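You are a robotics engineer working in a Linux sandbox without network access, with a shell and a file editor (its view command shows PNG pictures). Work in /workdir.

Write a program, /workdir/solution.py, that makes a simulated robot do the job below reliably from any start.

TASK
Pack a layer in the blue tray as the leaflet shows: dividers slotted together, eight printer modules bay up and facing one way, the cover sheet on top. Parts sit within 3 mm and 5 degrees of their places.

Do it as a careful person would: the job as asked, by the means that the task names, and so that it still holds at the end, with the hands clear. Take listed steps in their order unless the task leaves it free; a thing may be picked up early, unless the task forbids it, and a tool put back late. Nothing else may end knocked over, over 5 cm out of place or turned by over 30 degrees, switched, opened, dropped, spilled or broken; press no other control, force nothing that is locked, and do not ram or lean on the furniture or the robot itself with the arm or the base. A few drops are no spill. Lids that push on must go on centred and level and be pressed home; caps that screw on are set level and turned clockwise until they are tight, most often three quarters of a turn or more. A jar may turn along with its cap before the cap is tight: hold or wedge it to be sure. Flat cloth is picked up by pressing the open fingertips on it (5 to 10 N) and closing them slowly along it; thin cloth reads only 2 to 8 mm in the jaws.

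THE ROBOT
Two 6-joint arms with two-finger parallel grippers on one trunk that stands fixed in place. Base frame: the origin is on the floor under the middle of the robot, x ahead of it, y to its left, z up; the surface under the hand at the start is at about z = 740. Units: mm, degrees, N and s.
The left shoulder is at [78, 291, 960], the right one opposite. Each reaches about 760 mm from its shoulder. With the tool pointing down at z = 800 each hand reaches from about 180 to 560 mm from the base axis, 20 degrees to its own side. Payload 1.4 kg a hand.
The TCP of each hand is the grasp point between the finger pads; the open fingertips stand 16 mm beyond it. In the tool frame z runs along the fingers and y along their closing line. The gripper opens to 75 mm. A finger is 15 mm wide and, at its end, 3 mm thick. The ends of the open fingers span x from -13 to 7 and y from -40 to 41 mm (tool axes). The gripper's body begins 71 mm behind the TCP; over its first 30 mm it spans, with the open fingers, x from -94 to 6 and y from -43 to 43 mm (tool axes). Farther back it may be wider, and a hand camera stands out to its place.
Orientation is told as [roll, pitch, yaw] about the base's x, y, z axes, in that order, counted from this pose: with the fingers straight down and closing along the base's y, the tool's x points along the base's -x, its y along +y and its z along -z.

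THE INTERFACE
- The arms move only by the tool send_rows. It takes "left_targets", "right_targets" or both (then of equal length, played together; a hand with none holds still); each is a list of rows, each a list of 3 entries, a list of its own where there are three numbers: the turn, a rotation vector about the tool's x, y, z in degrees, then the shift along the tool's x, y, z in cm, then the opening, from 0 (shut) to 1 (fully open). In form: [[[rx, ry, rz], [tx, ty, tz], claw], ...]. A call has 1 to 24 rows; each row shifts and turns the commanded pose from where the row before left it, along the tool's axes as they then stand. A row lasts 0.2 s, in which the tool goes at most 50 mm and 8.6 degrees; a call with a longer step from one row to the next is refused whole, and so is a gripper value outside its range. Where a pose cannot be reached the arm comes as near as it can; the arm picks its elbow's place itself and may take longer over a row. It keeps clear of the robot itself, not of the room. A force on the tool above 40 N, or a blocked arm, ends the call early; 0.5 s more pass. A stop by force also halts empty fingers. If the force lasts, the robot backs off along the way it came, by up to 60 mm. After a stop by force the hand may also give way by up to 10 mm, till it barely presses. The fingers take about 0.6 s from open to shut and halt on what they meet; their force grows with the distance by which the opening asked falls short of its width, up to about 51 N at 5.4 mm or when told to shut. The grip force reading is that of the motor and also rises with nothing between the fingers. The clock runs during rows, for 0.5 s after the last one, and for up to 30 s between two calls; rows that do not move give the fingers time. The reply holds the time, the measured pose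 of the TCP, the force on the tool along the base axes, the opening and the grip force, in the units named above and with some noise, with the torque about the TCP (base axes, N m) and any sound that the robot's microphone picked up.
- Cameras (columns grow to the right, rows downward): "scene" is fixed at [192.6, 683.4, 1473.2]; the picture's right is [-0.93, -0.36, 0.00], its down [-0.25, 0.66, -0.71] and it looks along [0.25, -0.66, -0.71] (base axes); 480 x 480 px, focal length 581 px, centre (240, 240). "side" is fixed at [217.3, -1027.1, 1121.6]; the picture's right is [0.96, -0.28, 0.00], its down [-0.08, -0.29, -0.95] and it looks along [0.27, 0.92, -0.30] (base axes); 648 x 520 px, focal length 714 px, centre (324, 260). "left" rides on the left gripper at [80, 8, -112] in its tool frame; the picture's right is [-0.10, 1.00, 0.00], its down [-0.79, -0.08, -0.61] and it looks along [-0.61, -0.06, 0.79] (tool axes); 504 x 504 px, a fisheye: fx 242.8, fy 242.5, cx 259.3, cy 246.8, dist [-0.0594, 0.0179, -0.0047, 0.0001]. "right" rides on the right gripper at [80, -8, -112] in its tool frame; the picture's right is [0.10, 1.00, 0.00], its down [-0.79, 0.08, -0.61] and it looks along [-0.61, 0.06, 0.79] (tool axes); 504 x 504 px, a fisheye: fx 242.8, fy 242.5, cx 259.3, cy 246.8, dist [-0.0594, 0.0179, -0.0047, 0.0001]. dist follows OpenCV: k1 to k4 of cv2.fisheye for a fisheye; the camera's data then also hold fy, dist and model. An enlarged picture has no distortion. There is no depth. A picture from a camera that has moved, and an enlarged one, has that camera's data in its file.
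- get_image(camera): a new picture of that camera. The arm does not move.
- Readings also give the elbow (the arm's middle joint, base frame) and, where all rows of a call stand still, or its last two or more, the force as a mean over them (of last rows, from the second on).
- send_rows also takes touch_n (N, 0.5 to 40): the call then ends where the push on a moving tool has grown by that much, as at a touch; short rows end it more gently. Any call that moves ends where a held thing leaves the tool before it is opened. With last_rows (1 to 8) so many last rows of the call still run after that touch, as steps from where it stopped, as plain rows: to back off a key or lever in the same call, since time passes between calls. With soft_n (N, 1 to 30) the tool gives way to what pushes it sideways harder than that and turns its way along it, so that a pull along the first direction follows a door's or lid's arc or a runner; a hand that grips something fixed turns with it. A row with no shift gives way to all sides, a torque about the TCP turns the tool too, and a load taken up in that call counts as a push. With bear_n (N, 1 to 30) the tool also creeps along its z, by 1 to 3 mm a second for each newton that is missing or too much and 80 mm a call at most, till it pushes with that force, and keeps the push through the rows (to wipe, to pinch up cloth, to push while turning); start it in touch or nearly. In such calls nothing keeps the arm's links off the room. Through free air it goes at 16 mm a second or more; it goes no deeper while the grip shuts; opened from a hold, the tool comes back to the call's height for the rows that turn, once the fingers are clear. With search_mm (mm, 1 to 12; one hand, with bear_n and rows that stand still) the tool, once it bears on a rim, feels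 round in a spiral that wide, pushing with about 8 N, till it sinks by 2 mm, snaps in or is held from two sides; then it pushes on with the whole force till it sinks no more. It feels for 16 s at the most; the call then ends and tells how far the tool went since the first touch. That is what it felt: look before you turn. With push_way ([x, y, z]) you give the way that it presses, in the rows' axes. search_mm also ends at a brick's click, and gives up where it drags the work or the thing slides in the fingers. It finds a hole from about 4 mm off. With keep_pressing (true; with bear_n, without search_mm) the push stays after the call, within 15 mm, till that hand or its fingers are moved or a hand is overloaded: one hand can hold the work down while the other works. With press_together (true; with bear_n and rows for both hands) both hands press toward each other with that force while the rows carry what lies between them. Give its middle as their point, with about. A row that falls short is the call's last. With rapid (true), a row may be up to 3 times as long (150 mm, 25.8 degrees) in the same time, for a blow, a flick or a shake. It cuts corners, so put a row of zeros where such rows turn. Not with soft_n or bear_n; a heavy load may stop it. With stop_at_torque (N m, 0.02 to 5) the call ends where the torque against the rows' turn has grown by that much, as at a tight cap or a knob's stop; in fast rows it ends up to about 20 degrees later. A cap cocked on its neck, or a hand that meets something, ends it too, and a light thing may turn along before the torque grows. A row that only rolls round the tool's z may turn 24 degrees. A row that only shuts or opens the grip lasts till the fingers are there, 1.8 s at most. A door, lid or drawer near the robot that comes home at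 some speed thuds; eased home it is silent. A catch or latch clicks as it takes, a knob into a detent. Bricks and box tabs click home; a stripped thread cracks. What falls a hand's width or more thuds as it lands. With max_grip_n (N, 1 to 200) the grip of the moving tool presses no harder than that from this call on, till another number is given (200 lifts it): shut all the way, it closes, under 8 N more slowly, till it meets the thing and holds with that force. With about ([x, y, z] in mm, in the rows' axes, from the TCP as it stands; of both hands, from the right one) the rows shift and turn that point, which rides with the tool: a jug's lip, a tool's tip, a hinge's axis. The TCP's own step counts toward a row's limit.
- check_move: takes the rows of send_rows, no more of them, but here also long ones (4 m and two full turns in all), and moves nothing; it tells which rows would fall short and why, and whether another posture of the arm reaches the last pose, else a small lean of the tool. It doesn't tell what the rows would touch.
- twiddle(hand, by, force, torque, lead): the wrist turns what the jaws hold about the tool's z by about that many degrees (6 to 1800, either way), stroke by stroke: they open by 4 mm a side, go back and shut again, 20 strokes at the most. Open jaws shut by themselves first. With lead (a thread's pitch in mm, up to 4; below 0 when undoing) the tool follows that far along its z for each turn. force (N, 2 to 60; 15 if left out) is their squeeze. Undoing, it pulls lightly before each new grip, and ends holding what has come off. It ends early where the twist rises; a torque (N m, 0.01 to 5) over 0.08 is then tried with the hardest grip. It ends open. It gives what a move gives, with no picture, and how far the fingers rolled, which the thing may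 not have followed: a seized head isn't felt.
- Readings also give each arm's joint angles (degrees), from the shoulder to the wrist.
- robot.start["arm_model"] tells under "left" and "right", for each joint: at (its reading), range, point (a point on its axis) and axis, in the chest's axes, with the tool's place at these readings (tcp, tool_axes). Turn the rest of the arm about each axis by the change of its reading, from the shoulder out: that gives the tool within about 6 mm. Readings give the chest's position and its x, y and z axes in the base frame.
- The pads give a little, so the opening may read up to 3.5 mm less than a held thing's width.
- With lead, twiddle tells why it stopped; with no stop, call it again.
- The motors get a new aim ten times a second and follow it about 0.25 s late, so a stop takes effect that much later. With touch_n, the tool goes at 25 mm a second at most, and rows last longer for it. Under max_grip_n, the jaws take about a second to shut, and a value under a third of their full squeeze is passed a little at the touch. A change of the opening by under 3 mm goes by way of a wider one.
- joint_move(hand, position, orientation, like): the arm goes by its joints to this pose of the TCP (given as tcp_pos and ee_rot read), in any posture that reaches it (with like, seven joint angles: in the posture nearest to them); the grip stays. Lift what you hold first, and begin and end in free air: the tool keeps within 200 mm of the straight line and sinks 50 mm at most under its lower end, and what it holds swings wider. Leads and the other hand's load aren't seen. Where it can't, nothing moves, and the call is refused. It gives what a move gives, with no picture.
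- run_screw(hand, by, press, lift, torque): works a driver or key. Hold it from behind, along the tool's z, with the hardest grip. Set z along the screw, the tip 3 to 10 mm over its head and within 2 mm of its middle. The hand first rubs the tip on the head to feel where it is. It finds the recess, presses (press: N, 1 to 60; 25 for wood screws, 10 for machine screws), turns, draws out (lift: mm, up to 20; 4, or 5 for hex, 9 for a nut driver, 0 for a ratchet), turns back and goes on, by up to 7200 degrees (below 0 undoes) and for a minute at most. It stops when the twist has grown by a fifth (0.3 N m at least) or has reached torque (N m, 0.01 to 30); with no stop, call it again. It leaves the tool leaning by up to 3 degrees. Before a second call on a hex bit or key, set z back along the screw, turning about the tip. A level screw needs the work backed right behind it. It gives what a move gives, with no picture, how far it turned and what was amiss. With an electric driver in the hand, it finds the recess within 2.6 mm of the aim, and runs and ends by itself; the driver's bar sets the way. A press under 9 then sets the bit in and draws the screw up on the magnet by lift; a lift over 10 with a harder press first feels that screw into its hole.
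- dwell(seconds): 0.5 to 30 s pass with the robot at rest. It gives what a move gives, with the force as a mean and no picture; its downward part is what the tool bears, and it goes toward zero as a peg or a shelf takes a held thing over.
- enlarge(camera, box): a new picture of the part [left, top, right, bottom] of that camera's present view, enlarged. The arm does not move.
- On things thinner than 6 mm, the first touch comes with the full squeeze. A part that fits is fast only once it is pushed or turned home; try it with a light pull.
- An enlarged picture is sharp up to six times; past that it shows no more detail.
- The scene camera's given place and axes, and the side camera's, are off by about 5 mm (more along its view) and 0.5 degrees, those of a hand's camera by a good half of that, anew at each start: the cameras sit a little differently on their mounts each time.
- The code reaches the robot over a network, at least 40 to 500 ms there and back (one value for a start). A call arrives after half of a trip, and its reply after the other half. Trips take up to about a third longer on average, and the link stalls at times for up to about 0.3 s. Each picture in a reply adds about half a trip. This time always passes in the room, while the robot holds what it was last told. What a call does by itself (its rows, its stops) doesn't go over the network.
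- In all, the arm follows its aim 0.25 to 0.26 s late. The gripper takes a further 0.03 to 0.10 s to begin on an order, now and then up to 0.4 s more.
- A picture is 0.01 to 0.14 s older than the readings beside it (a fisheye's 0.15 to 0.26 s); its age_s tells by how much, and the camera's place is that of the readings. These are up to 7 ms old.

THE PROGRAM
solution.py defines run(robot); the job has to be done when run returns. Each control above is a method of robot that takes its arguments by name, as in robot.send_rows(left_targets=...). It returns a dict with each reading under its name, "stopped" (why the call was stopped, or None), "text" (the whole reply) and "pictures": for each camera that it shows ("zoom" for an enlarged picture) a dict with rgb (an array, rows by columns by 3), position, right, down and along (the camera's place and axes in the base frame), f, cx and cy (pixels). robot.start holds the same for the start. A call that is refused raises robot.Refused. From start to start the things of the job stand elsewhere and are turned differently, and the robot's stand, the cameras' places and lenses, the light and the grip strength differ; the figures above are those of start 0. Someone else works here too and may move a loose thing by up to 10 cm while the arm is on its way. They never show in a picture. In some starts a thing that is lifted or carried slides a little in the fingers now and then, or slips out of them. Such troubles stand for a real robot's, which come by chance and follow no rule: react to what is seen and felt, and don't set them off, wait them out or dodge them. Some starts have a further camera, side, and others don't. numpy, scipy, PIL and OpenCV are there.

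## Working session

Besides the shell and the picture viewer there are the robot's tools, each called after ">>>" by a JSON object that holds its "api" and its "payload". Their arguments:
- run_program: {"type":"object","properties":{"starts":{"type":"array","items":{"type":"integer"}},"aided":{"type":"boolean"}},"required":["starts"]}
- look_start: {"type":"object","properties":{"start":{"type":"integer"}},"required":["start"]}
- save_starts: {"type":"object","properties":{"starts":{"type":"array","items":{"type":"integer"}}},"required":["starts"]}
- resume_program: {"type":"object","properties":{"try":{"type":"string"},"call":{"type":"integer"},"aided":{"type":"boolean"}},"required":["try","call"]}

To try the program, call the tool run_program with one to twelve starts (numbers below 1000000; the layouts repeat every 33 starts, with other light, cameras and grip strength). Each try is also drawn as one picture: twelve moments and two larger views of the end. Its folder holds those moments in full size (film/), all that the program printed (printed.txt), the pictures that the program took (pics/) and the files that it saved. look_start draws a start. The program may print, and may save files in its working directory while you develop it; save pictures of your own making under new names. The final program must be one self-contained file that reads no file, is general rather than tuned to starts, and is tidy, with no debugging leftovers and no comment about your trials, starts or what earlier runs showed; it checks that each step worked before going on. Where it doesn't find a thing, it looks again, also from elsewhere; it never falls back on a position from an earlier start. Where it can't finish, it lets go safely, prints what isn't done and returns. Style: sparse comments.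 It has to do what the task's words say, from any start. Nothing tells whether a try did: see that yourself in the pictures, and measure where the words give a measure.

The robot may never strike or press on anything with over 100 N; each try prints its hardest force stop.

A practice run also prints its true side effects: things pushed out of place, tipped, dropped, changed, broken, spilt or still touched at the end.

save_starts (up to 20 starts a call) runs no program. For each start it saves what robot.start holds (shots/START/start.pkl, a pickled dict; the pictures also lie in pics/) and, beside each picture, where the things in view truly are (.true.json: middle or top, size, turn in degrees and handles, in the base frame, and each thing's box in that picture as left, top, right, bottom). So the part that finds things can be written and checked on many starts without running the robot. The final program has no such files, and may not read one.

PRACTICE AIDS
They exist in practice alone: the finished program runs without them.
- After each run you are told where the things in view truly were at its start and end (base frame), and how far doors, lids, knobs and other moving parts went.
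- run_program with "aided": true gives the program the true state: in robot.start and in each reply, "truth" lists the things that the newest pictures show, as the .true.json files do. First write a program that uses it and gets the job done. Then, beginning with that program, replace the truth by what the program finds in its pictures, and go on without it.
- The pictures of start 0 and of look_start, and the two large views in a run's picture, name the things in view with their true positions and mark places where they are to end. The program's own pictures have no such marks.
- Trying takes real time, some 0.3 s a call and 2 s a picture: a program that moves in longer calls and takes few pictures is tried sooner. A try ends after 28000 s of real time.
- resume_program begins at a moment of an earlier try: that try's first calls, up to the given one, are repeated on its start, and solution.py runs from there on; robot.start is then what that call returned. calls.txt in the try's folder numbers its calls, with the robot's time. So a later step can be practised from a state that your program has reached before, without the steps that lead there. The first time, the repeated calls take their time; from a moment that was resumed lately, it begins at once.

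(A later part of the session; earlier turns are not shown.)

>>> {"api": "run_program", "payload": {"starts": [433,408,410,411,412,413,414,415,416,418,419,420]}}

```text
start 433: the program ran to its end; ended at 882 s after 581 calls; force stops 0; side effects: none; picture: runs/038_start433/film.png
truly, at the start (base frame, mm): blue layer tray middle [470.0, -78.0, 751.0], turned -85.0 degrees; long divider middle [339.0, -72.0, 756.0], turned -86.0 degrees; short divider middle [309.0, -74.0, 756.0], turned -86.0 degrees; short divider middle [279.0, -76.0, 756.0], turned -86.0 degrees; short divider middle [249.0, -78.0, 756.0], turned -86.0 degrees; finished printer module middle [273.0, 81.0, 756.0], turned -177.0 degrees; finished printer module middle [226.0, 344.0, 758.0], turned 89.0 degrees; finished printer module middle [492.0, 387.0, 756.0], turned -110.0 degrees; finished printer module middle [367.0, 184.0, 759.0], turned -89.0 degrees; finished printer module middle [455.0, 286.0, 759.0], turned -94.0 degrees; finished printer module middle [455.0, 184.0, 759.0], turned -91.0 degrees; finished printer module middle [317.0, 397.0, 756.0], turned 89.0 degrees; finished printer module middle [625.0, 201.0, 758.0], turned -33.0 degrees; cover sheet middle [398.0, -379.0, 776.0], turned -10.0 degrees; sheet rest middle [398.0, -379.0, 757.0], turned -10.0 degrees; feed card middle [410.0, 235.0, 741.0], turned -90.0 degrees
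truly, at the end (base frame, mm): blue layer tray middle [469.0, -78.0, 751.0], turned -85.0 degrees; long divider middle [469.0, -78.0, 755.0], turned -85.0 degrees; short divider middle [470.0, -78.0, 755.0], turned -175.0 degrees; short divider middle [477.0, -160.0, 755.0], turned -175.0 degrees; short divider middle [462.0, 4.0, 755.0], turned -175.0 degrees; finished printer module middle [515.0, -198.0, 760.0], turned -85.0 degrees; finished printer module middle [424.0, 42.0, 760.0], turned -84.0 degrees; finished printer module middle [438.0, -122.0, 760.0], turned -86.0 degrees; finished printer module middle [494.0, 49.0, 760.0], turned -85.0 degrees; finished printer module middle [508.0, -115.0, 760.0], turned -85.0 degrees; finished printer module middle [500.0, -33.0, 760.0], turned -84.0 degrees; finished printer module middle [445.0, -204.0, 760.0], turned -85.0 degrees; finished printer module middle [430.0, -39.0, 760.0], turned -86.0 degrees; cover sheet middle [470.0, -77.0, 777.0], turned -85.0 degrees; network lead middle [305.0, 490.0, 743.0]; network plug middle [407.0, 464.0, 747.0], turned -90.0 degrees
Setback: a module was not where it had been.

start 408: the program ran to its end; ended at 801 s after 560 calls; force stops 0; side effects: none; picture: runs/038_start408/film.png
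truly, at the start (base frame, mm): blue layer tray middle [521.0, -236.0, 751.0], turned -99.0 degrees; long divider middle [393.0, -214.0, 756.0], turned -89.0 degrees; short divider middle [363.0, -215.0, 756.0], turned -89.0 degrees; short divider middle [333.0, -216.0, 756.0], turned -89.0 degrees; short divider middle [303.0, -217.0, 756.0], turned -89.0 degrees; finished printer module middle [318.0, -68.0, 756.0], turned -11.0 degrees; finished printer module middle [329.0, 34.0, 759.0], turned -93.0 degrees; finished printer module middle [386.0, 235.0, 756.0], turned 134.0 degrees; finished printer module middle [417.0, 34.0, 759.0], turned -89.0 degrees; finished printer module middle [505.0, 136.0, 759.0], turned -94.0 degrees; finished printer module middle [505.0, 34.0, 759.0], turned -91.0 degrees; finished printer module middle [706.0, 49.0, 756.0], turned 119.0 degrees; finished printer module middle [636.0, 252.0, 756.0], turned 102.0 degrees; cover sheet middle [385.0, -514.0, 776.0], turned 2.0 degrees; feed card middle [460.0, 85.0, 741.0], turned -90.0 degrees; divider rack middle [348.0, -216.0, 746.0], turned -89.0 degrees
truly, at the end (base frame, mm): blue layer tray middle [521.0, -237.0, 751.0], turned -99.0 degrees; long divider middle [521.0, -237.0, 755.0], turned -99.0 degrees; short divider middle [521.0, -237.0, 755.0], turned 171.0 degrees; short divider middle [509.0, -318.0, 755.0], turned 171.0 degrees; short divider middle [534.0, -156.0, 755.0], turned 171.0 degrees; finished printer module middle [548.0, -282.0, 760.0], turned -98.0 degrees; finished printer module middle [537.0, -364.0, 760.0], turned -100.0 degrees; finished printer module middle [481.0, -272.0, 760.0], turned -99.0 degrees; finished printer module middle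 [562.0, -202.0, 760.0], turned -100.0 degrees; finished printer module middle [468.0, -354.0, 760.0], turned -98.0 degrees; finished printer module middle [575.0, -122.0, 760.0], turned -99.0 degrees; finished printer module middle [506.0, -111.0, 760.0], turned -99.0 degrees; finished printer module middle [492.0, -192.0, 760.0], turned -99.0 degrees; cover sheet middle [521.0, -236.0, 777.0], turned 81.0 degrees; power lead middle [354.0, 450.0, 743.0]; sheet rest middle [385.0, -514.0, 757.0], turned 2.0 degrees

start 410: the program ran to its end; ended at 1053 s after 555 calls; force stops 0; side effects: none; picture: runs/038_start410/film.png
truly, at the start (base frame, mm): blue layer tray middle [409.0, -57.0, 751.0], turned -90.0 degrees; long divider middle [304.0, -77.0, 756.0], turned -89.0 degrees; short divider middle [274.0, -77.0, 756.0], turned -89.0 degrees; short divider middle [244.0, -78.0, 756.0], turned -89.0 degrees; short divider middle [214.0, -78.0, 756.0], turned -89.0 degrees; finished printer module middle [223.0, 56.0, 756.0], turned 6.0 degrees; finished printer module middle [226.0, 151.0, 760.0], turned -100.0 degrees; finished printer module middle [229.0, 356.0, 758.0], turned -123.0 degrees; finished printer module middle [317.0, 184.0, 759.0], turned -89.0 degrees; finished printer module middle [648.0, 289.0, 756.0], turned -166.0 degrees; finished printer module middle [475.0, 217.0, 759.0], turned -65.0 degrees; finished printer module middle [447.0, 390.0, 756.0], turned -67.0 degrees; finished printer module middle [615.0, 175.0, 756.0], turned 164.0 degrees; cover sheet middle [330.0, -361.0, 776.0], turned 5.0 degrees; divider rack middle [259.0, -78.0, 746.0], turned -89.0 degrees; feed card middle [360.0, 235.0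, 741.0], turned -90.0 degrees
truly, at the end (base frame, mm): blue layer tray middle [408.0, -57.0, 751.0], turned -90.0 degrees; long divider middle [408.0, -57.0, 755.0], turned -90.0 degrees; short divider middle [408.0, -57.0, 755.0], turned -180.0 degrees; short divider middle [409.0, -139.0, 755.0], turned -180.0 degrees; short divider middle [408.0, 25.0, 755.0], turned 180.0 degrees; finished printer module middle [373.0, -180.0, 760.0], turned -90.0 degrees; finished printer module middle [442.0, -179.0, 760.0], turned -89.0 degrees; finished printer module middle [373.0, -98.0, 760.0], turned -91.0 degrees; finished printer module middle [442.0, -15.0, 760.0], turned -90.0 degrees; finished printer module middle [372.0, -15.0, 760.0], turned -90.0 degrees; finished printer module middle [443.0, -98.0, 760.0], turned -91.0 degrees; finished printer module middle [444.0, 67.0, 760.0], turned -89.0 degrees; finished printer module middle [372.0, 65.0, 760.0], turned -90.0 degrees; cover sheet middle [408.0, -57.0, 777.0], turned 90.0 degrees; network plug middle [357.0, 464.0, 747.0], turned -90.0 degrees; network lead middle [255.0, 490.0, 743.0]
Setback: a module has to be taken anew.

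start 411: the program ran to its end; ended at 1145 s after 698 calls; force stops 0; side effects: none; picture: runs/038_start411/film.png
truly, at the start (base frame, mm): blue layer tray middle [581.0, -266.0, 751.0], turned -91.0 degrees; long divider middle [422.0, -257.0, 756.0], turned -91.0 degrees; short divider middle [392.0, -257.0, 756.0], turned -91.0 degrees; short divider middle [362.0, -256.0, 756.0], turned -91.0 degrees; short divider middle [332.0, -256.0, 756.0], turned -91.0 degrees; finished printer module middle [366.0, 72.0, 759.0], turned -116.0 degrees; finished printer module middle [356.0, -99.0, 756.0], turned 32.0 degrees; finished printer module middle [459.0, 138.0, 759.0], turned -86.0 degrees; finished printer module middle [462.0, 36.0, 759.0], turned -88.0 degrees; finished printer module middle [586.0, 147.0, 759.0], turned 76.0 degrees; finished printer module middle [559.0, 8.0, 759.0], turned -54.0 degrees; finished printer module middle [753.0, 37.0, 756.0], turned 55.0 degrees; finished printer module middle [746.0, 207.0, 756.0], turned 96.0 degrees; cover sheet middle [483.0, -549.0, 776.0], turned -4.0 degrees; divider rack middle [377.0, -256.0, 746.0], turned -91.0 degrees; power lead middle [404.0, 450.0, 743.0]
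truly, at the end (base frame, mm): blue layer tray middle [581.0, -266.0, 751.0], turned -91.0 degrees; long divider middle [581.0, -266.0, 755.0], turned -91.0 degrees; short divider middle [581.0, -267.0, 755.0], turned 179.0 degrees; short divider middle [580.0, -349.0, 755.0], turned 179.0 degrees; short divider middle [583.0, -184.0, 755.0], turned 179.0 degrees; finished printer module middle [544.0, -389.0, 760.0], turned -91.0 degrees; finished printer module middle [614.0, -391.0, 760.0], turned -90.0 degrees; finished printer module middle [618.0, -143.0, 760.0], turned -91.0 degrees; finished printer module middle [617.0, -226.0, 760.0], turned -91.0 degrees; finished printer module middle [545.0, -307.0, 760.0], turned -91.0 degrees; finished printer module middle [616.0, -308.0, 760.0], turned -90.0 degrees; finished printer module middle [549.0, -143.0, 760.0], turned -91.0 degrees; finished printer module middle [546.0, -225.0, 760.0], turned -91.0 degrees; cover sheet middle [580.0, -265.0, 777.0], turned 89.0 degrees; power lead middle [404.0, 450.0, 743.0]; network lead middle [405.0, 340.0, 743.0]
Setback: a module has to be taken anew.
Setback: a module was not where it had been.

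start 412: the program ran to its end; ended at 770 s after 533 calls; force stops 0; side effects: none; picture: runs/038_start412/film.png
truly, at the start (base frame, mm): blue layer tray middle [482.0, -254.0, 751.0], turned -87.0 degrees; long divider middle [352.0, -284.0, 756.0], turned -84.0 degrees; short divider middle [322.0, -287.0, 756.0], turned -84.0 degrees; short divider middle [292.0, -290.0, 756.0], turned -84.0 degrees; short divider middle [262.0, -294.0, 756.0], turned -84.0 degrees; finished printer module middle [272.0, 121.0, 759.0], turned -94.0 degrees; finished printer module middle [272.0, 19.0, 759.0], turned -92.0 degrees; finished printer module middle [360.0, 122.0, 759.0], turned -87.0 degrees; finished printer module middle [360.0, 20.0, 759.0], turned -89.0 degrees; finished printer module middle [324.0, 247.0, 756.0], turned -175.0 degrees; finished printer module middle [454.0, 51.0, 759.0], turned -79.0 degrees; finished printer module middle [585.0, 121.0, 758.0], turned -87.0 degrees; finished printer module middle [536.0, 21.0, 759.0], turned -93.0 degrees; cover sheet middle [450.0, -571.0, 776.0], turned -7.0 degrees; feed card middle [403.0, 71.0, 741.0], turned -90.0 degrees; divider rack middle [307.0, -289.0, 746.0], turned -84.0 degrees
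truly, at the end (base frame, mm): blue layer tray middle [482.0, -254.0, 751.0], turned -87.0 degrees; long divider middle [482.0, -254.0, 755.0], turned -87.0 degrees; short divider middle [482.0, -254.0, 755.0], turned 3.0 degrees; short divider middle [487.0, -336.0, 755.0], turned 3.0 degrees; short divider middle [477.0, -173.0, 755.0], turned 3.0 degrees; finished printer module middle [453.0, -379.0, 760.0], turned -86.0 degrees; finished printer module middle [449.0, -297.0, 760.0], turned -86.0 degrees; finished printer module middle [523.0, -375.0, 760.0], turned -86.0 degrees; finished printer module middle [519.0, -293.0, 760.0], turned -86.0 degrees; finished printer module middle [445.0, -216.0, 760.0], turned -88.0 degrees; finished printer module middle [515.0, -211.0, 760.0], turned -86.0 degrees; finished printer module middle [438.0, -134.0, 760.0], turned -87.0 degrees; finished printer module middle [510.0, -130.0, 760.0], turned -87.0 degrees; cover sheet middle [482.0, -254.0, 777.0], turned 93.0 degrees; power lead middle [304.0, 450.0, 743.0]; power plug middle [404.0, 476.0, 746.0], turned -90.0 degrees
Setback: a module was not where it had been.
Setback: a module needs another grip.

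start 413: the program ran to its end; ended at 1273 s after 758 calls; force stops 0; side effects: none; picture: runs/038_start413/film.png
truly, at the start (base frame, mm): blue layer tray middle [608.0, -263.0, 751.0], turned 97.0 degrees; long divider middle [458.0, -277.0, 756.0], turned -99.0 degrees; short divider middle [428.0, -273.0, 756.0], turned -99.0 degrees; short divider middle [398.0, -268.0, 756.0], turned -99.0 degrees; short divider middle [369.0, -263.0, 756.0], turned -99.0 degrees; finished printer module middle [355.0, 159.0, 759.0], turned 177.0 degrees; finished printer module middle [379.0, 34.0, 759.0], turned -93.0 degrees; finished printer module middle [625.0, 260.0, 756.0], turned -145.0 degrees; finished printer module middle [467.0, 34.0, 759.0], turned -89.0 degrees; finished printer module middle [360.0, -129.0, 756.0], turned 43.0 degrees; finished printer module middle [496.0, 187.0, 758.0], turned 123.0 degrees; finished printer module middle [611.0, 102.0, 759.0], turned -52.0 degrees; finished printer module middle [744.0, 99.0, 756.0], turned 168.0 degrees; cover sheet middle [608.0, -561.0, 776.0], turned 1.0 degrees; divider rack middle [413.0, -270.0, 746.0], turned -99.0 degrees; power lead middle [404.0, 450.0, 743.0]
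truly, at the end (base frame, mm): blue layer tray middle [576.0, -263.0, 751.0], turned 97.0 degrees; long divider middle [576.0, -264.0, 755.0], turned 97.0 degrees; short divider middle [576.0, -264.0, 755.0], turned -174.0 degrees; short divider middle [585.0, -345.0, 755.0], turned -174.0 degrees; short divider middle [566.0, -182.0, 755.0], turned -174.0 degrees; finished printer module middle [597.0, -136.0, 760.0], turned -84.0 degrees; finished printer module middle [606.0, -218.0, 760.0], turned -82.0 degrees; finished printer module middle [543.0, -309.0, 760.0], turned -83.0 degrees; finished printer module middle [625.0, -381.0, 760.0], turned -83.0 degrees; finished printer module middle [556.0, -389.0, 760.0], turned -83.0 degrees; finished printer module middle [616.0, -300.0, 760.0], turned -83.0 degrees; finished printer module middle [536.0, -226.0, 760.0], turned -83.0 degrees; finished printer module middle [526.0, -145.0, 760.0], turned -83.0 degrees; cover sheet middle [576.0, -262.0, 777.0], turned 96.0 degrees; power lead middle [404.0, 450.0, 743.0]; network lead middle [405.0, 340.0, 743.0]

start 414: the program ran to its end; ended at 825 s after 545 calls; force stops 0; side effects: none; picture: runs/038_start414/film.png
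truly, at the start (base frame, mm): blue layer tray middle [488.0, -141.0, 751.0], turned -108.0 degrees; long divider middle [332.0, -190.0, 756.0], turned -95.0 degrees; short divider middle [302.0, -188.0, 756.0], turned -95.0 degrees; short divider middle [272.0, -185.0, 756.0], turned -95.0 degrees; short divider middle [242.0, -183.0, 756.0], turned -95.0 degrees; finished printer module middle [264.0, 177.0, 759.0], turned -23.0 degrees; finished printer module middle [256.0, -46.0, 756.0], turned 171.0 degrees; finished printer module middle [406.0, 229.0, 759.0], turned -16.0 degrees; finished printer module middle [274.0, 295.0, 758.0], turned 167.0 degrees; finished printer module middle [525.0, 359.0, 756.0], turned 146.0 degrees; finished printer module middle [397.0, 337.0, 756.0], turned 14.0 degrees; finished printer module middle [651.0, 216.0, 756.0], turned -117.0 degrees; finished printer module middle [546.0, 178.0, 759.0], turned -86.0 degrees; cover sheet middle [349.0, -463.0, 776.0], turned -2.0 degrees; divider rack middle [287.0, -186.0, 746.0], turned -95.0 degrees; network lead middle [305.0, 440.0, 743.0]
truly, at the end (base frame, mm): blue layer tray middle [488.0, -141.0, 751.0], turned -107.0 degrees; long divider middle [488.0, -141.0, 755.0], turned -107.0 degrees; short divider middle [488.0, -141.0, 755.0], turned 163.0 degrees; short divider middle [464.0, -220.0, 755.0], turned 163.0 degrees; short divider middle [513.0, -63.0, 755.0], turned 162.0 degrees; finished printer module middle [483.0, -269.0, 760.0], turned -107.0 degrees; finished printer module middle [535.0, -113.0, 760.0], turned -108.0 degrees; finished printer module middle [510.0, -191.0, 760.0], turned -107.0 degrees; finished printer module middle [468.0,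 -91.0, 760.0], turned -108.0 degrees; finished printer module middle [493.0, -13.0, 760.0], turned -107.0 degrees; finished printer module middle [417.0, -248.0, 760.0], turned -107.0 degrees; finished printer module middle [442.0, -171.0, 760.0], turned -108.0 degrees; finished printer module middle [559.0, -34.0, 760.0], turned -109.0 degrees; cover sheet middle [488.0, -142.0, 777.0], turned 73.0 degrees; sheet rest middle [349.0, -463.0, 757.0], turned -2.0 degrees; network lead middle [305.0, 440.0, 743.0]

start 415: the program ran to its end; ended at 892 s after 583 calls; force stops 0; side effects: none; picture: runs/038_start415/film.png
truly, at the start (base frame, mm): blue layer tray middle [504.0, -300.0, 751.0], turned -85.0 degrees; long divider middle [390.0, -280.0, 756.0], turned -90.0 degrees; short divider middle [360.0, -280.0, 756.0], turned -90.0 degrees; short divider middle [330.0, -280.0, 756.0], turned -90.0 degrees; short divider middle [300.0, -280.0, 756.0], turned -90.0 degrees; finished printer module middle [308.0, 85.0, 759.0], turned 100.0 degrees; finished printer module middle [304.0, -155.0, 756.0], turned 101.0 degrees; finished printer module middle [568.0, 141.0, 760.0], turned -33.0 degrees; finished printer module middle [365.0, -34.0, 759.0], turned 114.0 degrees; finished printer module middle [511.0, -1.0, 759.0], turned -9.0 degrees; finished printer module middle [346.0, 199.0, 756.0], turned -171.0 degrees; finished printer module middle [759.0, 57.0, 756.0], turned 127.0 degrees; finished printer module middle [621.0, -23.0, 760.0], turned -158.0 degrees; cover sheet middle [448.0, -608.0, 776.0], turned 8.0 degrees; divider rack middle [345.0, -280.0, 746.0], turned -90.0 degrees; feed card middle [462.0, 21.0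, 741.0], turned -88.0 degrees
truly, at the end (base frame, mm): blue layer tray middle [504.0, -300.0, 751.0], turned -85.0 degrees; long divider middle [504.0, -300.0, 755.0], turned 95.0 degrees; short divider middle [504.0, -300.0, 755.0], turned 5.0 degrees; short divider middle [511.0, -382.0, 755.0], turned -175.0 degrees; short divider middle [497.0, -218.0, 755.0], turned -176.0 degrees; finished printer module middle [529.0, -174.0, 760.0], turned -85.0 degrees; finished printer module middle [536.0, -255.0, 760.0], turned -85.0 degrees; finished printer module middle [472.0, -343.0, 760.0], turned -85.0 degrees; finished printer module middle [542.0, -338.0, 760.0], turned -85.0 degrees; finished printer module middle [549.0, -419.0, 760.0], turned -86.0 degrees; finished printer module middle [479.0, -426.0, 760.0], turned -85.0 degrees; finished printer module middle [459.0, -180.0, 760.0], turned -86.0 degrees; finished printer module middle [465.0, -262.0, 760.0], turned -84.0 degrees; cover sheet middle [504.0, -299.0, 777.0], turned 95.0 degrees; power lead middle [354.0, 400.0, 743.0]; power plug middle [454.0, 426.0, 746.0], turned -90.0 degrees

start 416: the program ran to its end; ended at 1108 s after 582 calls; force stops 0; side effects: none; picture: runs/038_start416/film.png
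truly, at the start (base frame, mm): blue layer tray middle [470.0, -110.0, 751.0], turned -90.0 degrees; long divider middle [330.0, -124.0, 756.0], turned -86.0 degrees; short divider middle [300.0, -126.0, 756.0], turned -86.0 degrees; short divider middle [270.0, -129.0, 756.0], turned -86.0 degrees; short divider middle [240.0, -131.0, 756.0], turned -86.0 degrees; finished printer module middle [311.0, 359.0, 756.0], turned -93.0 degrees; finished printer module middle [250.0, 68.0, 758.0], turned -122.0 degrees; finished printer module middle [252.0, 197.0, 760.0], turned 164.0 degrees; finished printer module middle [367.0, 134.0, 759.0], turned -89.0 degrees; finished printer module middle [601.0, 335.0, 756.0], turned 102.0 degrees; finished printer module middle [479.0, 167.0, 759.0], turned 95.0 degrees; finished printer module middle [684.0, 197.0, 756.0], turned -137.0 degrees; finished printer module middle [475.0, 283.0, 760.0], turned -60.0 degrees; cover sheet middle [440.0, -458.0, 776.0], turned 6.0 degrees; divider rack middle [285.0, -127.0, 746.0], turned -86.0 degrees; feed card middle [410.0, 185.0, 741.0], turned -90.0 degrees
truly, at the end (base frame, mm): blue layer tray middle [469.0, -111.0, 751.0], turned -90.0 degrees; long divider middle [470.0, -111.0, 755.0], turned -90.0 degrees; short divider middle [470.0, -111.0, 755.0], turned 180.0 degrees; short divider middle [470.0, -193.0, 755.0], turned 180.0 degrees; short divider middle [470.0, -29.0, 755.0], turned 180.0 degrees; finished printer module middle [435.0, -152.0, 760.0], turned -90.0 degrees; finished printer module middle [505.0, -235.0, 760.0], turned -90.0 degrees; finished printer module middle [505.0, 12.0, 760.0], turned -90.0 degrees; finished printer module middle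 [503.0, -152.0, 760.0], turned -90.0 degrees; finished printer module middle [434.0, -70.0, 760.0], turned -90.0 degrees; finished printer module middle [433.0, -234.0, 760.0], turned -90.0 degrees; finished printer module middle [434.0, 13.0, 760.0], turned -90.0 degrees; finished printer module middle [504.0, -69.0, 760.0], turned -90.0 degrees; cover sheet middle [469.0, -111.0, 777.0], turned 90.0 degrees; network lead middle [305.0, 440.0, 743.0]; network plug middle [407.0, 414.0, 747.0], turned -90.0 degrees

start 418: the program ran to its end; ended at 1382 s after 670 calls; force stops 0; side effects: none; picture: runs/038_start418/film.png
truly, at the start (base frame, mm): blue layer tray middle [431.0, -206.0, 751.0], turned -76.0 degrees; long divider middle [290.0, -180.0, 756.0], turned -90.0 degrees; short divider middle [260.0, -180.0, 756.0], turned -90.0 degrees; short divider middle [230.0, -180.0, 756.0], turned -90.0 degrees; short divider middle [200.0, -180.0, 756.0], turned -90.0 degrees; finished printer module middle [227.0, 296.0, 756.0], turned 126.0 degrees; finished printer module middle [228.0, 83.0, 759.0], turned -93.0 degrees; finished printer module middle [317.0, 184.0, 759.0], turned -88.0 degrees; finished printer module middle [316.0, 82.0, 759.0], turned -90.0 degrees; finished printer module middle [474.0, 323.0, 756.0], turned -171.0 degrees; finished printer module middle [550.0, 115.0, 758.0], turned 165.0 degrees; finished printer module middle [415.0, 183.0, 759.0], turned 36.0 degrees; finished printer module middle [215.0, -31.0, 756.0], turned -155.0 degrees; cover sheet middle [317.0, -516.0, 776.0], turned -9.0 degrees; feed card middle [359.0, 132.0, 741.0], turned -91.0 degrees; divider rack middle [245.0,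 -180.0, 746.0], turned -90.0 degrees
truly, at the end (base frame, mm): blue layer tray middle [430.0, -206.0, 751.0], turned -76.0 degrees; long divider middle [431.0, -206.0, 755.0], turned 104.0 degrees; short divider middle [431.0, -206.0, 755.0], turned -166.0 degrees; short divider middle [451.0, -285.0, 755.0], turned -166.0 degrees; short divider middle [411.0, -126.0, 755.0], turned -166.0 degrees; finished printer module middle [387.0, -174.0, 760.0], turned -76.0 degrees; finished printer module middle [475.0, -236.0, 760.0], turned -76.0 degrees; finished printer module middle [434.0, -78.0, 760.0], turned -76.0 degrees; finished printer module middle [494.0, -316.0, 760.0], turned -76.0 degrees; finished printer module middle [407.0, -253.0, 760.0], turned -76.0 degrees; finished printer module middle [365.0, -96.0, 760.0], turned -77.0 degrees; finished printer module middle [426.0, -333.0, 760.0], turned -76.0 degrees; finished printer module middle [454.0, -157.0, 760.0], turned -75.0 degrees; cover sheet middle [430.0, -203.0, 777.0], turned 104.0 degrees; sheet rest middle [317.0, -516.0, 757.0], turned -9.0 degrees; network plug middle [357.0, 416.0, 747.0], turned -90.0 degrees
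Setback: a module does not sit in the fingers as it should.
Setback: the fingers do not get down to a module.

start 419: the program ran to its end; ended at 4702 s after 3998 calls; force stops 0; side effects: none; picture: runs/038_start419/film.png
truly, at the start (base frame, mm): blue layer tray middle [480.0, -150.0, 751.0], turned -78.0 degrees; long divider middle [332.0, -195.0, 756.0], turned -99.0 degrees; short divider middle [302.0, -190.0, 756.0], turned -99.0 degrees; short divider middle [273.0, -186.0, 756.0], turned -99.0 degrees; short divider middle [243.0, -181.0, 756.0], turned -99.0 degrees; finished printer module middle [295.0, 350.0, 756.0], turned -110.0 degrees; finished printer module middle [349.0, 125.0, 759.0], turned -159.0 degrees; finished printer module middle [367.0, 236.0, 759.0], turned -87.0 degrees; finished printer module middle [525.0, 96.0, 760.0], turned 93.0 degrees; finished printer module middle [481.0, 342.0, 756.0], turned 3.0 degrees; finished printer module middle [455.0, 134.0, 759.0], turned -91.0 degrees; finished printer module middle [584.0, 239.0, 760.0], turned -24.0 degrees; finished printer module middle [466.0, 225.0, 759.0], turned -170.0 degrees; cover sheet middle [358.0, -467.0, 776.0], turned 0.0 degrees; divider rack middle [287.0, -188.0, 746.0], turned -99.0 degrees; feed card middle [410.0, 185.0, 741.0], turned -90.0 degrees
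truly, at the end (base frame, mm): blue layer tray middle [484.0, -142.0, 751.0], turned -79.0 degrees; long divider middle [484.0, -142.0, 755.0], turned 101.0 degrees; short divider middle [484.0, -142.0, 755.0], turned -169.0 degrees; short divider middle [500.0, -222.0, 755.0], turned -169.0 degrees; short divider middle [215.0, -184.0, 741.0], turned -99.0 degrees; finished printer module middle [295.0, 350.0, 756.0], turned -110.0 degrees; finished printer module middle [349.0, 125.0, 759.0], turned -159.0 degrees; finished printer module middle [367.0, 236.0, 759.0], turned -87.0 degrees; finished printer module middle [525.0, 96.0, 760.0], turned 93.0 degrees; finished printer module middle [481.0, 342.0, 756.0], turned 3.0 degrees; finished printer module middle [455.0, 134.0, 759.0], turned -91.0 degrees; finished printer module middle [584.0, 239.0, 760.0], turned -24.0 degrees; finished printer module middle [466.0, 225.0, 759.0], turned -170.0 degrees; cover sheet middle [358.0, -467.0, 776.0], turned 0.0 degrees; network lead middle [305.0, 440.0, 743.0]; sheet rest middle [358.0, -467.0, 757.0], turned 0.0 degrees
Setback: a divider does not go in.
Setback: a divider does not go in.
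Setback: a divider does not go in.
Setback: a divider does not go in.
Setback: a divider does not go in.
Setback: a divider does not go in.
Setback: a divider does not go in.
Setback: a divider does not go in.
Setback: a divider does not go in.
Setback: a divider does not go in.
Setback: a divider does not go in.
Setback: a divider does not go in.
Not done (a divider does not go in): divider 4, module 1, module 2, module 3, module 4, module 5, module 6, module 7, module 8, checking the modules, checking module 1, checking module 2, checking module 3, checking module 4, checking module 5, checking module 6, checking module 7, checking module 8, the cover
Setback: the right arm fell short.

start 420: the program ran to its end; ended at 976 s after 600 calls; force stops 0; side effects: none; picture: runs/038_start420/film.png
truly, at the start (base frame, mm): blue layer tray middle [462.0, -116.0, 751.0], turned -82.0 degrees; long divider middle [326.0, -135.0, 756.0], turned -89.0 degrees; short divider middle [296.0, -135.0, 756.0], turned -89.0 degrees; short divider middle [266.0, -136.0, 756.0], turned -89.0 degrees; short divider middle [236.0, -137.0, 756.0], turned -89.0 degrees; finished printer module middle [378.0, 328.0, 756.0], turned 180.0 degrees; finished printer module middle [240.0, 289.0, 758.0], turned -68.0 degrees; finished printer module middle [421.0, 145.0, 759.0], turned -88.0 degrees; finished printer module middle [491.0, 365.0, 756.0], turned 26.0 degrees; finished printer module middle [455.0, 236.0, 759.0], turned -94.0 degrees; finished printer module middle [252.0, -12.0, 756.0], turned 86.0 degrees; finished printer module middle [690.0, 164.0, 756.0], turned -145.0 degrees; finished printer module middle [304.0, 134.0, 759.0], turned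 -94.0 degrees; cover sheet middle [355.0, -463.0, 776.0], turned -15.0 degrees; divider rack middle [281.0, -136.0, 746.0], turned -89.0 degrees; feed card middle [410.0, 185.0, 741.0], turned -90.0 degrees
truly, at the end (base frame, mm): blue layer tray middle [462.0, -116.0, 751.0], turned -82.0 degrees; long divider middle [462.0, -116.0, 755.0], turned -82.0 degrees; short divider middle [462.0, -116.0, 755.0], turned -172.0 degrees; short divider middle [474.0, -197.0, 755.0], turned -172.0 degrees; short divider middle [450.0, -35.0, 755.0], turned -172.0 degrees; finished printer module middle [433.0, -161.0, 760.0], turned -81.0 degrees; finished printer module middle [422.0, -79.0, 760.0], turned -82.0 degrees; finished printer module middle [503.0, -151.0, 760.0], turned -82.0 degrees; finished printer module middle [478.0, 10.0, 760.0], turned -82.0 degrees; finished printer module middle [491.0, -70.0, 760.0], turned -81.0 degrees; finished printer module middle [445.0, -244.0, 760.0], turned -81.0 degrees; finished printer module middle [409.0, 0.0, 760.0], turned -82.0 degrees; finished printer module middle [515.0, -232.0, 760.0], turned -81.0 degrees; cover sheet middle [462.0, -116.0, 777.0], turned 99.0 degrees; sheet rest middle [355.0, -463.0, 757.0], turned -15.0 degrees; network lead middle [305.0, 440.0, 743.0]
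Setback: a module was missed.
Setback: a module was not where it had been.
Setback: a module has to be taken anew.
```

```bash
cd /workdir; cp solution.py solution_run038.py; cp -r dev dev_v11; ls; ls runs/038_start419 | head; cat runs/038_start419/printed.txt | head -40; ls runs/038_start419/pics | wc -l; wc -l dev/*.py | tail -50
```

```text
build.py
dev
dev_old
dev_v10
dev_v11
dev_v2
dev_v3
dev_v4
dev_v5
dev_v6
dev_v7
dev_v8
dev_v9
layouts.png
lg
m.png
m19_107.png
m19_120.png
m19_99.png
m2.png
m3.png
mont.py
pics
runs
shots
solution.py
solution_run020.py
solution_run032.py
solution_run033.py
solution_run036.py
solution_run038.py
start0
tr
truth.txt
truthtab.py
calls.txt
film
film.png
pics
printed.txt
solution.py
Setback: a divider does not go in.
Setback: a divider does not go in.
Setback: a divider does not go in.
Setback: a divider does not go in.
Setback: a divider does not go in.
Setback: a divider does not go in.
Setback: a divider does not go in.
Setback: a divider does not go in.
Setback: a divider does not go in.
Setback: a divider does not go in.
Setback: a divider does not go in.
Setback: a divider does not go in.
Not done (a divider does not go in): divider 4, module 1, module 2, module 3, module 4, module 5, module 6, module 7, module 8, checking the modules, checking module 1, checking module 2, checking module 3, checking module 4, checking module 5, checking module 6, checking module 7, checking module 8, the cover
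Setback: the right arm fell short.
2996
    65 dev/mock.py
   481 dev/modules.py
    16 dev/mv.py
     8 dev/pc.py
    51 dev/plan0.py
    41 dev/refine.py
    86 dev/shapes.py
    22 dev/stripfit.py
   255 dev/strips.py
    28 dev/survfit.py
    14 dev/t.py
   263 dev/vis.py
    49 dev/x1.py
    21 dev/x10.py
    13 dev/x11.py
    42 dev/x12.py
    14 dev/x13.py
    20 dev/x14.py
    37 dev/x16.py
    11 dev/x17.py
    45 dev/x18.py
    27 dev/x19.py
    14 dev/x20.py
     9 dev/x21.py
    10 dev/x22.py
    17 dev/x23.py
    30 dev/x24.py
    11 dev/x25.py
     6 dev/x26.py
    31 dev/x27.py
    16 dev/x28.py
     2 dev/x29.py
    18 dev/x3.py
    36 dev/x30.py
    20 dev/x31.py
    31 dev/x32.py
     6 dev/x33.py
    22 dev/x34.py
    30 dev/x35.py
    18 dev/x36.py
    16 dev/x37.py
    10 dev/x38.py
    13 dev/x39.py
    20 dev/x4.py
    10 dev/x5.py
    16 dev/x6.py
    11 dev/x7.py
    20 dev/x8.py
    15 dev/x9.py
  3779 total
```

```bash
cd /workdir; cat dev/strips.py
```

```text
from eyes import *  # dev

RIM, SEAT = 22.5, 15.0
SEATS = [frame([0, 0, SEAT])] + [frame([x, 0, SEAT], rz(90)) for x in (0, 82, -82)]
STRIP_IN_HAND = (3, 0.4, 2, 1, 1.5, 0.3)
PINCH_GAUGE = gauge(TIPS, (2.5, 1.2, 1.5, 1.5, 1.5, 0.7))


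class Dividers(Scene):
    """Slots the dividers into the tray."""

    def __init__(self, robot):
        super().__init__(robot)
        self.rack, self.shove_left = None, 44.0

    def find_rack(self):
        self.rack = Body(RACK, self.tray.pose @ frame([0, -165, 0]))
        strips = [Body(SHORT if i else LONG, frame([0, 45 - 30 * i, 16]), self.rack) for i in range(4)]
        self.things = [b for b in self.things if b.shape not in (RACK, LONG, SHORT)] + [self.rack] + strips
        self.look_for(self.right, self.rack, TABLE + 13, "rack")
        note("rack", versus(self.rack, "rack"))  # dev

    def plan_divider(self, strip, seat, shove=(0, 0, 0), pull=(0, 0, 0)):
        """The best (merit, grip, lean in the rack) for a divider, were the rack shoved and the tray pulled so."""
        arm, best = self.right, (-99.0, None, 0)
        spots = (0, -41, 41, -62, 62) if strip.shape is LONG else (-22,)
        for x, tilt, flip in itertools.product(spots, range(-20, 45, 5), (0, 180)):
            grip = frame(R=rz(flip)) @ pinch([x, 0, 1], 0, tilt)
            ends = [frame(pull) @ self.tray.pose @ seat @ frame(R=rz(turned)) @ grip for turned in (0, 180)]
            there = max(comfort(arm, T, lifted(T, 45)) for T in ends)
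            for lean in (0, 5, -5, 9, -9, 13, -13, 16, -16, 19, -19, 22, -22) if there > 4 else ():
                T = frame(shove) @ strip.world @ frame(R=rx(lean)) @ grip
                room = min(there, comfort(arm, T, lifted(T, 60)))
                merit = 3 * min(room, 10) + 0.5 * min(room, 25) - 0.25 * abs(tilt - 5) - 0.08 * abs(x + 20) - abs(lean)
                merit -= 5 * max(abs(lean) - 13, 0)
                if room > 4 and merit > best[0]:
                    best = merit, grip, lean
                if room >= min(there, 12):
                    break
        return best

    def slide(self, arm, shift):
        """Drags what the fingers hold over the table, aiming beyond by what the wrist gives."""
        goal, lead = frame(shift) @ arm.pose, np.zeros(3)
        for _ in range(3):
            arm.line(frame(lead) @ goal, step=4, free=False)
            left = (goal[:3, 3] - arm.pose[:3, 3]) * [1, 1, 0]
            note("slide", shift, left)  # dev
            if np.linalg.norm(left) < 4:
                break
            lead = np.clip(lead + left, -25, 25)

    def draw_tray(self):
        """Draws the tray nearer by its wall, where the long divider's seat is beyond the arm's reach."""
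        arm, strip = self.right, next(b for b in self.things if b.shape is LONG)
        way = (root("right") - self.tray.pose[:3, 3]) * [1, 1, 0]
        way /= np.linalg.norm(way)
        pull = next((d for d in range(0, 36, 5) if self.plan_divider(strip, SEATS[0], pull=d * way)[0] > 20), 36)
        note("pull", pull)  # dev
        if not pull:
            return
        grips = [frame([x, -70, 0], rz(flip)) @ pinch([0, 0, 13], 0, tilt) for x in (25, 45) for flip in (0, 180) for tilt in (0, 15)]
        grip = max(grips, key=lambda G: comfort(arm, self.tray.pose @ G, lifted(self.tray.pose @ G, 50)))
        arm.jaws(24)
        arm.travel(arm.above(self.tray.pose @ grip))
        if not self.relocate(arm, self.tray, TABLE + 22):
            raise Trouble("the tray was lost from sight")
        arm.line(lifted(self.tray.pose @ grip, 16), self.tray.pose @ grip, step=8)
        arm.jaws(0)
        before = arm.pose
        if arm.width > 1:
            self.slide(arm, max(pull, 15) * way)
        self.tray.pose = level(arm.pose @ inv(before) @ self.tray.pose, TABLE)
        arm.follow([arm.q], free=False)
        arm.jaws(20)
        arm.line(lifted(arm.pose, 25), free=False)

    def needed_shove(self):
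        """How far the rack has to go from the stand for its last divider to come within reach."""
        last = [b for b in self.things if b.on is self.rack][-1]
        shove = 0
        while shove < self.shove_left and self.plan_divider(last, SEATS[-1], shove=(shove, 0, 0))[0] < 22:
            shove += 6
        return min(shove, self.shove_left)

    def pick_divider(self, strip, seat):
        """Pinches a divider and draws it out of the rack."""
        arm, rack = self.right, self.rack
        arm.jaws(OPENING)
        for _ in range(4):
            grip, lean = self.plan_divider(strip, seat)[1:]
            if grip is None:
                self.look_for(arm, rack, TABLE + 13, "rack")
                raise Trouble("a divider is out of reach")
            taken, before = frame(R=rx(lean)) @ grip, rack.pose
            arm.travel(lifted(strip.world @ taken, 60))
            if not self.relocate(arm, rack, TABLE + 13):
                self.look_for(arm, rack, TABLE + 13, "rack")
            elif np.linalg.norm(untwist(inv(before) @ rack.pose)) < 10 and comfort(arm, strip.world @ taken) > 3.5:
                break
        else:
            raise Trouble("the rack does not stay in view")
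        arm.jaws(22)
        arm.line(lifted(strip.world @ taken, 18))
        self.study([arm.picture()], {rack: flat(2, 0.7), strip: flat(0.7, 0.3), arm.hand: HAND_SIGMA}, FINE)
        if strip.shares[1] < 0.5:
            raise Trouble("a divider is not in its slot")
        arm.line(strip.world @ taken, step=6)
        arm.trim(strip.world @ taken, PINCH_GAUGE)
        arm.jaws(0)
        x, _, z, _, pitch, _ = untwist(inv(strip.world @ taken) @ arm.pose)
        note("gripped", arm.width, lean, untwist(inv(strip.world @ taken) @ arm.pose))  # dev
        if not 1.0 < arm.width < 6:
            raise Trouble("a divider was missed")
        arm.grasp(strip, inv(grip @ twist([x, 0, z, 0, pitch, 0])))
        shove = self.needed_shove() if strip.shape is SHORT and any(b.on is rack for b in self.things) else 0
        if shove > 3:
            before, self.shove_left = arm.pose, self.shove_left - shove
            self.slide(arm, np.array([shove, 0, 0]))
            moved = (arm.pose - before)[:3, 3] * [1, 1, 0]
            self.shove_left += shove - moved[0]
            rack.pose, arm.taken_at = frame(moved) @ rack.pose, arm.pose
        arm.line(strip.world @ lifted(inv(strip.pose), 16), step=6, free=False)

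    def both_views(self, body):
        return [self.right.picture(), self.left.picture(np.vstack([self.tray.corners, body.corners]))]

    def watch_divider(self, strip, seat, radii=FINE):
        """The strip's lower corners, from their places on the rim above the seat, as both cameras show them."""
        views = self.both_views(strip)
        free = {self.tray: flat(3, 1), self.right.hand: HAND_SIGMA, self.left.hand: WATCHER_SIGMA, strip: STRIP_IN_HAND}
        self.study(views, free, radii)
        if strip.score < 0.5:
            slides = [strip.pose @ twist([x, 0, 0, 0, pitch, 0]) for x in (0, 14, -14) for pitch in (0, 4, -4)]
            self.choose(views, strip, slides, {**free, strip: (6, 0.4, 5, 1, 4, 0.3)}, (12,) + NEAR, strip.score, 0.7)
        if min(self.tray.shares[1], strip.shares[1]) < 0.5:
            raise Trouble("the divider or the tray was lost from sight")
        note("   ends", dev_tag(), self.ends(strip, seat).ravel(), self.tray.shares, strip.shares)  # dev
        return self.ends(strip, seat)

    def ends(self, strip, seat):
        corners = box(strip.shape.bounds[[0, -1], 0], (0,), (-11,))
        return apply(inv(self.tray.pose @ seat) @ strip.world, corners) - corners - [0, 0, RIM - SEAT + 11]

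    def swing(self, strip, seat, joint=1):
        """How the strip's lower corners move, in the seat's axes, per degree of a joint."""
        motion = adjoint(inv(strip.pose)) @ self.right.response()[:, joint]
        corners = box(strip.shape.bounds[[0, -1], 0], (0,), (-11,))
        axes = (inv(self.tray.pose @ seat) @ strip.world)[:3, :3]
        return (motion[:3] + np.cross(np.radians(motion[3:]), corners)) @ axes.T

    def dip(self, strip, seat, end, depth):
        """Lowers an end between its ribs by the shoulder alone, whose path has no scatter, wagging it a little."""
        arm, wag = self.right, min(1.2 / abs(self.swing(strip, seat, 5)[end, 1]), 1.3)
        for attempt in range(2):
            height, rate = self.ends(strip, seat)[end, 2], -self.swing(strip, seat)[end, 2]
            heights = np.linspace(min(height, 1.0), -depth - 2 * attempt, 10)
            arm.follow([arm.q + [0, (height - h) / rate, 0, 0, 0, wag * s]
                        for h, s in zip(heights, (0, 1, 1, -1, -1, 1, 1, -1, -1, 0))], free=False)
            ends = self.watch_divider(strip, seat, NEAR)[:end + 1]
            if np.abs(ends[:, 1]).max() > 2.5 or ends[0, 0] > 2.8 or ends[end, 2] > 0 > ends[0, 0] + 0.3:
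                return False
            if ends[:, 2].max() < -3.2:
                return True
        return False

    def enter_near(self, strip, seat, inset):
        """Tilts the strip and dips its near end between the ribs, inset from the wall."""
        arm, half, hover = self.right, strip.shape.bounds[-1, 0], 3.0
        corner, pitch = frame([-half, 0, -11]), math.degrees(5.5 / half)
        for attempt in range(5):
            motion = self.swing(strip, seat)[0]
            slant = motion[:2] / motion[2]
            place = frame([inset - half + (hover + 1) * slant[0], hover * slant[1], RIM - SEAT + hover], ry(-pitch))
            goal = self.tray.pose @ seat @ place @ inv(corner) @ inv(strip.pose)
            scale = gauge(strip.pose @ corner @ frame(R=ry(pitch)), (0.8, 0.7, 1.6, 2.5, pitch / 6, pitch / 10), slant)
            note("   steer", inset, slant, scale @ untwist(inv(arm.pose) @ goal))  # dev
            if attempt and np.abs(scale @ untwist(inv(arm.pose) @ goal)).max() < 1.3:
                break
            arm.trim(goal, scale)
            self.watch_divider(strip, seat)
        return self.dip(strip, seat, 0, 7.0)

    def enter_far(self, strip, seat):
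        """Slides the near end up to the wall, brings the far end over its ribs, and dips it."""
        half = strip.shape.bounds[-1, 0]
        for attempt in range(4):
            (near, far), motion = self.ends(strip, seat), self.swing(strip, seat)
            slant = motion[1, :2] / motion[1, 2]
            gap, aside = np.array([near[0], far[1]]) - slant * far[2]
            push = gap + 1.8 if gap > (0.3 if attempt else -0.8) else 0.0
            if push == 0 and abs(aside) < 1.0 and far[2] > 0:
                break
            rise = np.clip(far[2], 2, 5) - far[2]
            tolerance = np.array([0.9, 0.5, 1.3, 2.5, 35 / half, 25 / half])
            turns = np.degrees([0, -(rise + 0.5 * (near[2] + 6)), -aside + slant[1] * rise]) / (2 * half)
            miss = np.r_[-push, -aside, rise, turns] / tolerance
            self.right.nudge(miss, gauge(strip.pose @ frame([half, 0, -11]), tolerance, slant), free=False)
            if self.watch_divider(strip, seat)[0, 2] > -2:
                return False
        return self.dip(strip, seat, 1, 8.0)

    def post_watcher(self, place, azimuth, beside):
        """Brings the left camera to where it sees the tray's ends and a place in it, beside postures of the right arm."""
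        for elevation in (38, 50, 30):
            self.vantage(self.left, place[:3, 3], 380, elevation, azimuth, beside)
            self.left.picture()
            view = self.left.picture(self.tray.corners, 0.1)
            if self.choose([view], self.tray, [self.tray.pose], {self.tray: flat(3, 1), self.left.hand: WATCHER_SIGMA}, WIDE, 0.4):
                return
        self.look_for(self.left, self.tray, TABLE + 22, "tray")
        raise Trouble("the tray was lost from sight")

    def seat_divider(self, strip, seat):
        arm, inset = self.right, 1.1
        for _ in range(3):
            turns = [seat @ frame(R=rz(a)) for a in (0, 180)]
            seat, before = max(turns, key=lambda S: comfort(arm, self.tray.pose @ S @ inv(strip.pose))), self.tray.pose
            arm.travel(self.tray.pose @ seat @ frame([0, 0, 36]) @ inv(strip.pose))
            if not self.relocate(arm, self.tray, TABLE + 22, least=0.2) or self.tray.shares[1] < 0.6:
                self.look_for(arm, self.tray, TABLE + 22, "tray")
            elif np.linalg.norm(untwist(inv(before) @ self.tray.pose)) < 15:
                break
        self.post_watcher(self.tray.pose @ seat, 138 if strip.shape is LONG else 120, [arm.q])
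        if self.swing(strip, seat)[:, 0].mean() > 0:
            seat, strip.pose = seat @ frame(R=rz(180)), strip.pose @ frame(R=rz(180))
        for _ in range(8):
            self.watch_divider(strip, seat, NEAR)
            if not self.enter_near(strip, seat, inset):
                x, _, z = self.ends(strip, seat)[0]
                inset += 0.9 if z > -1.5 and x < 1.5 else -0.7 if x > 2.5 else 0
                note("TRY", NAMES[id(strip.shape)][0] + "0")  # dev
            elif self.enter_far(strip, seat):
                arm.line(self.tray.pose @ seat @ frame([0, 0, -2.5]) @ inv(strip.pose), step=3, free=False)
                ends = self.watch_divider(strip, seat, NEAR) + [0, 0, RIM - SEAT + 11]
                note("TRY", NAMES[id(strip.shape)][0] + "2")  # dev
                if np.abs(ends).max() < 2.5:
                    return seat
            else: note("TRY", NAMES[id(strip.shape)][0] + "1")  # dev
            arm.line(lifted(arm.pose, 7 - self.ends(strip, seat)[:, 2].min()), step=5, free=False)
        raise Trouble("a divider does not go in")

    def place_divider(self, index):
        arm = self.right
        if arm.held is None:
            strips = [b for b in self.things if b.on is self.rack and b.shape is (SHORT if index else LONG)]
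            if not strips:
                raise Trouble("a divider is missing from the rack")
            self.pick_divider(strips[0], SEATS[index])
        strip = arm.held
        seat = self.seat_divider(strip, SEATS[index])
        arm.release(16, self.tray)
        strip.pose = seat
        arm.line(lifted(arm.pose, 30), step=8, free=False)
        note("left", in_tray("divider"))  # dev
```

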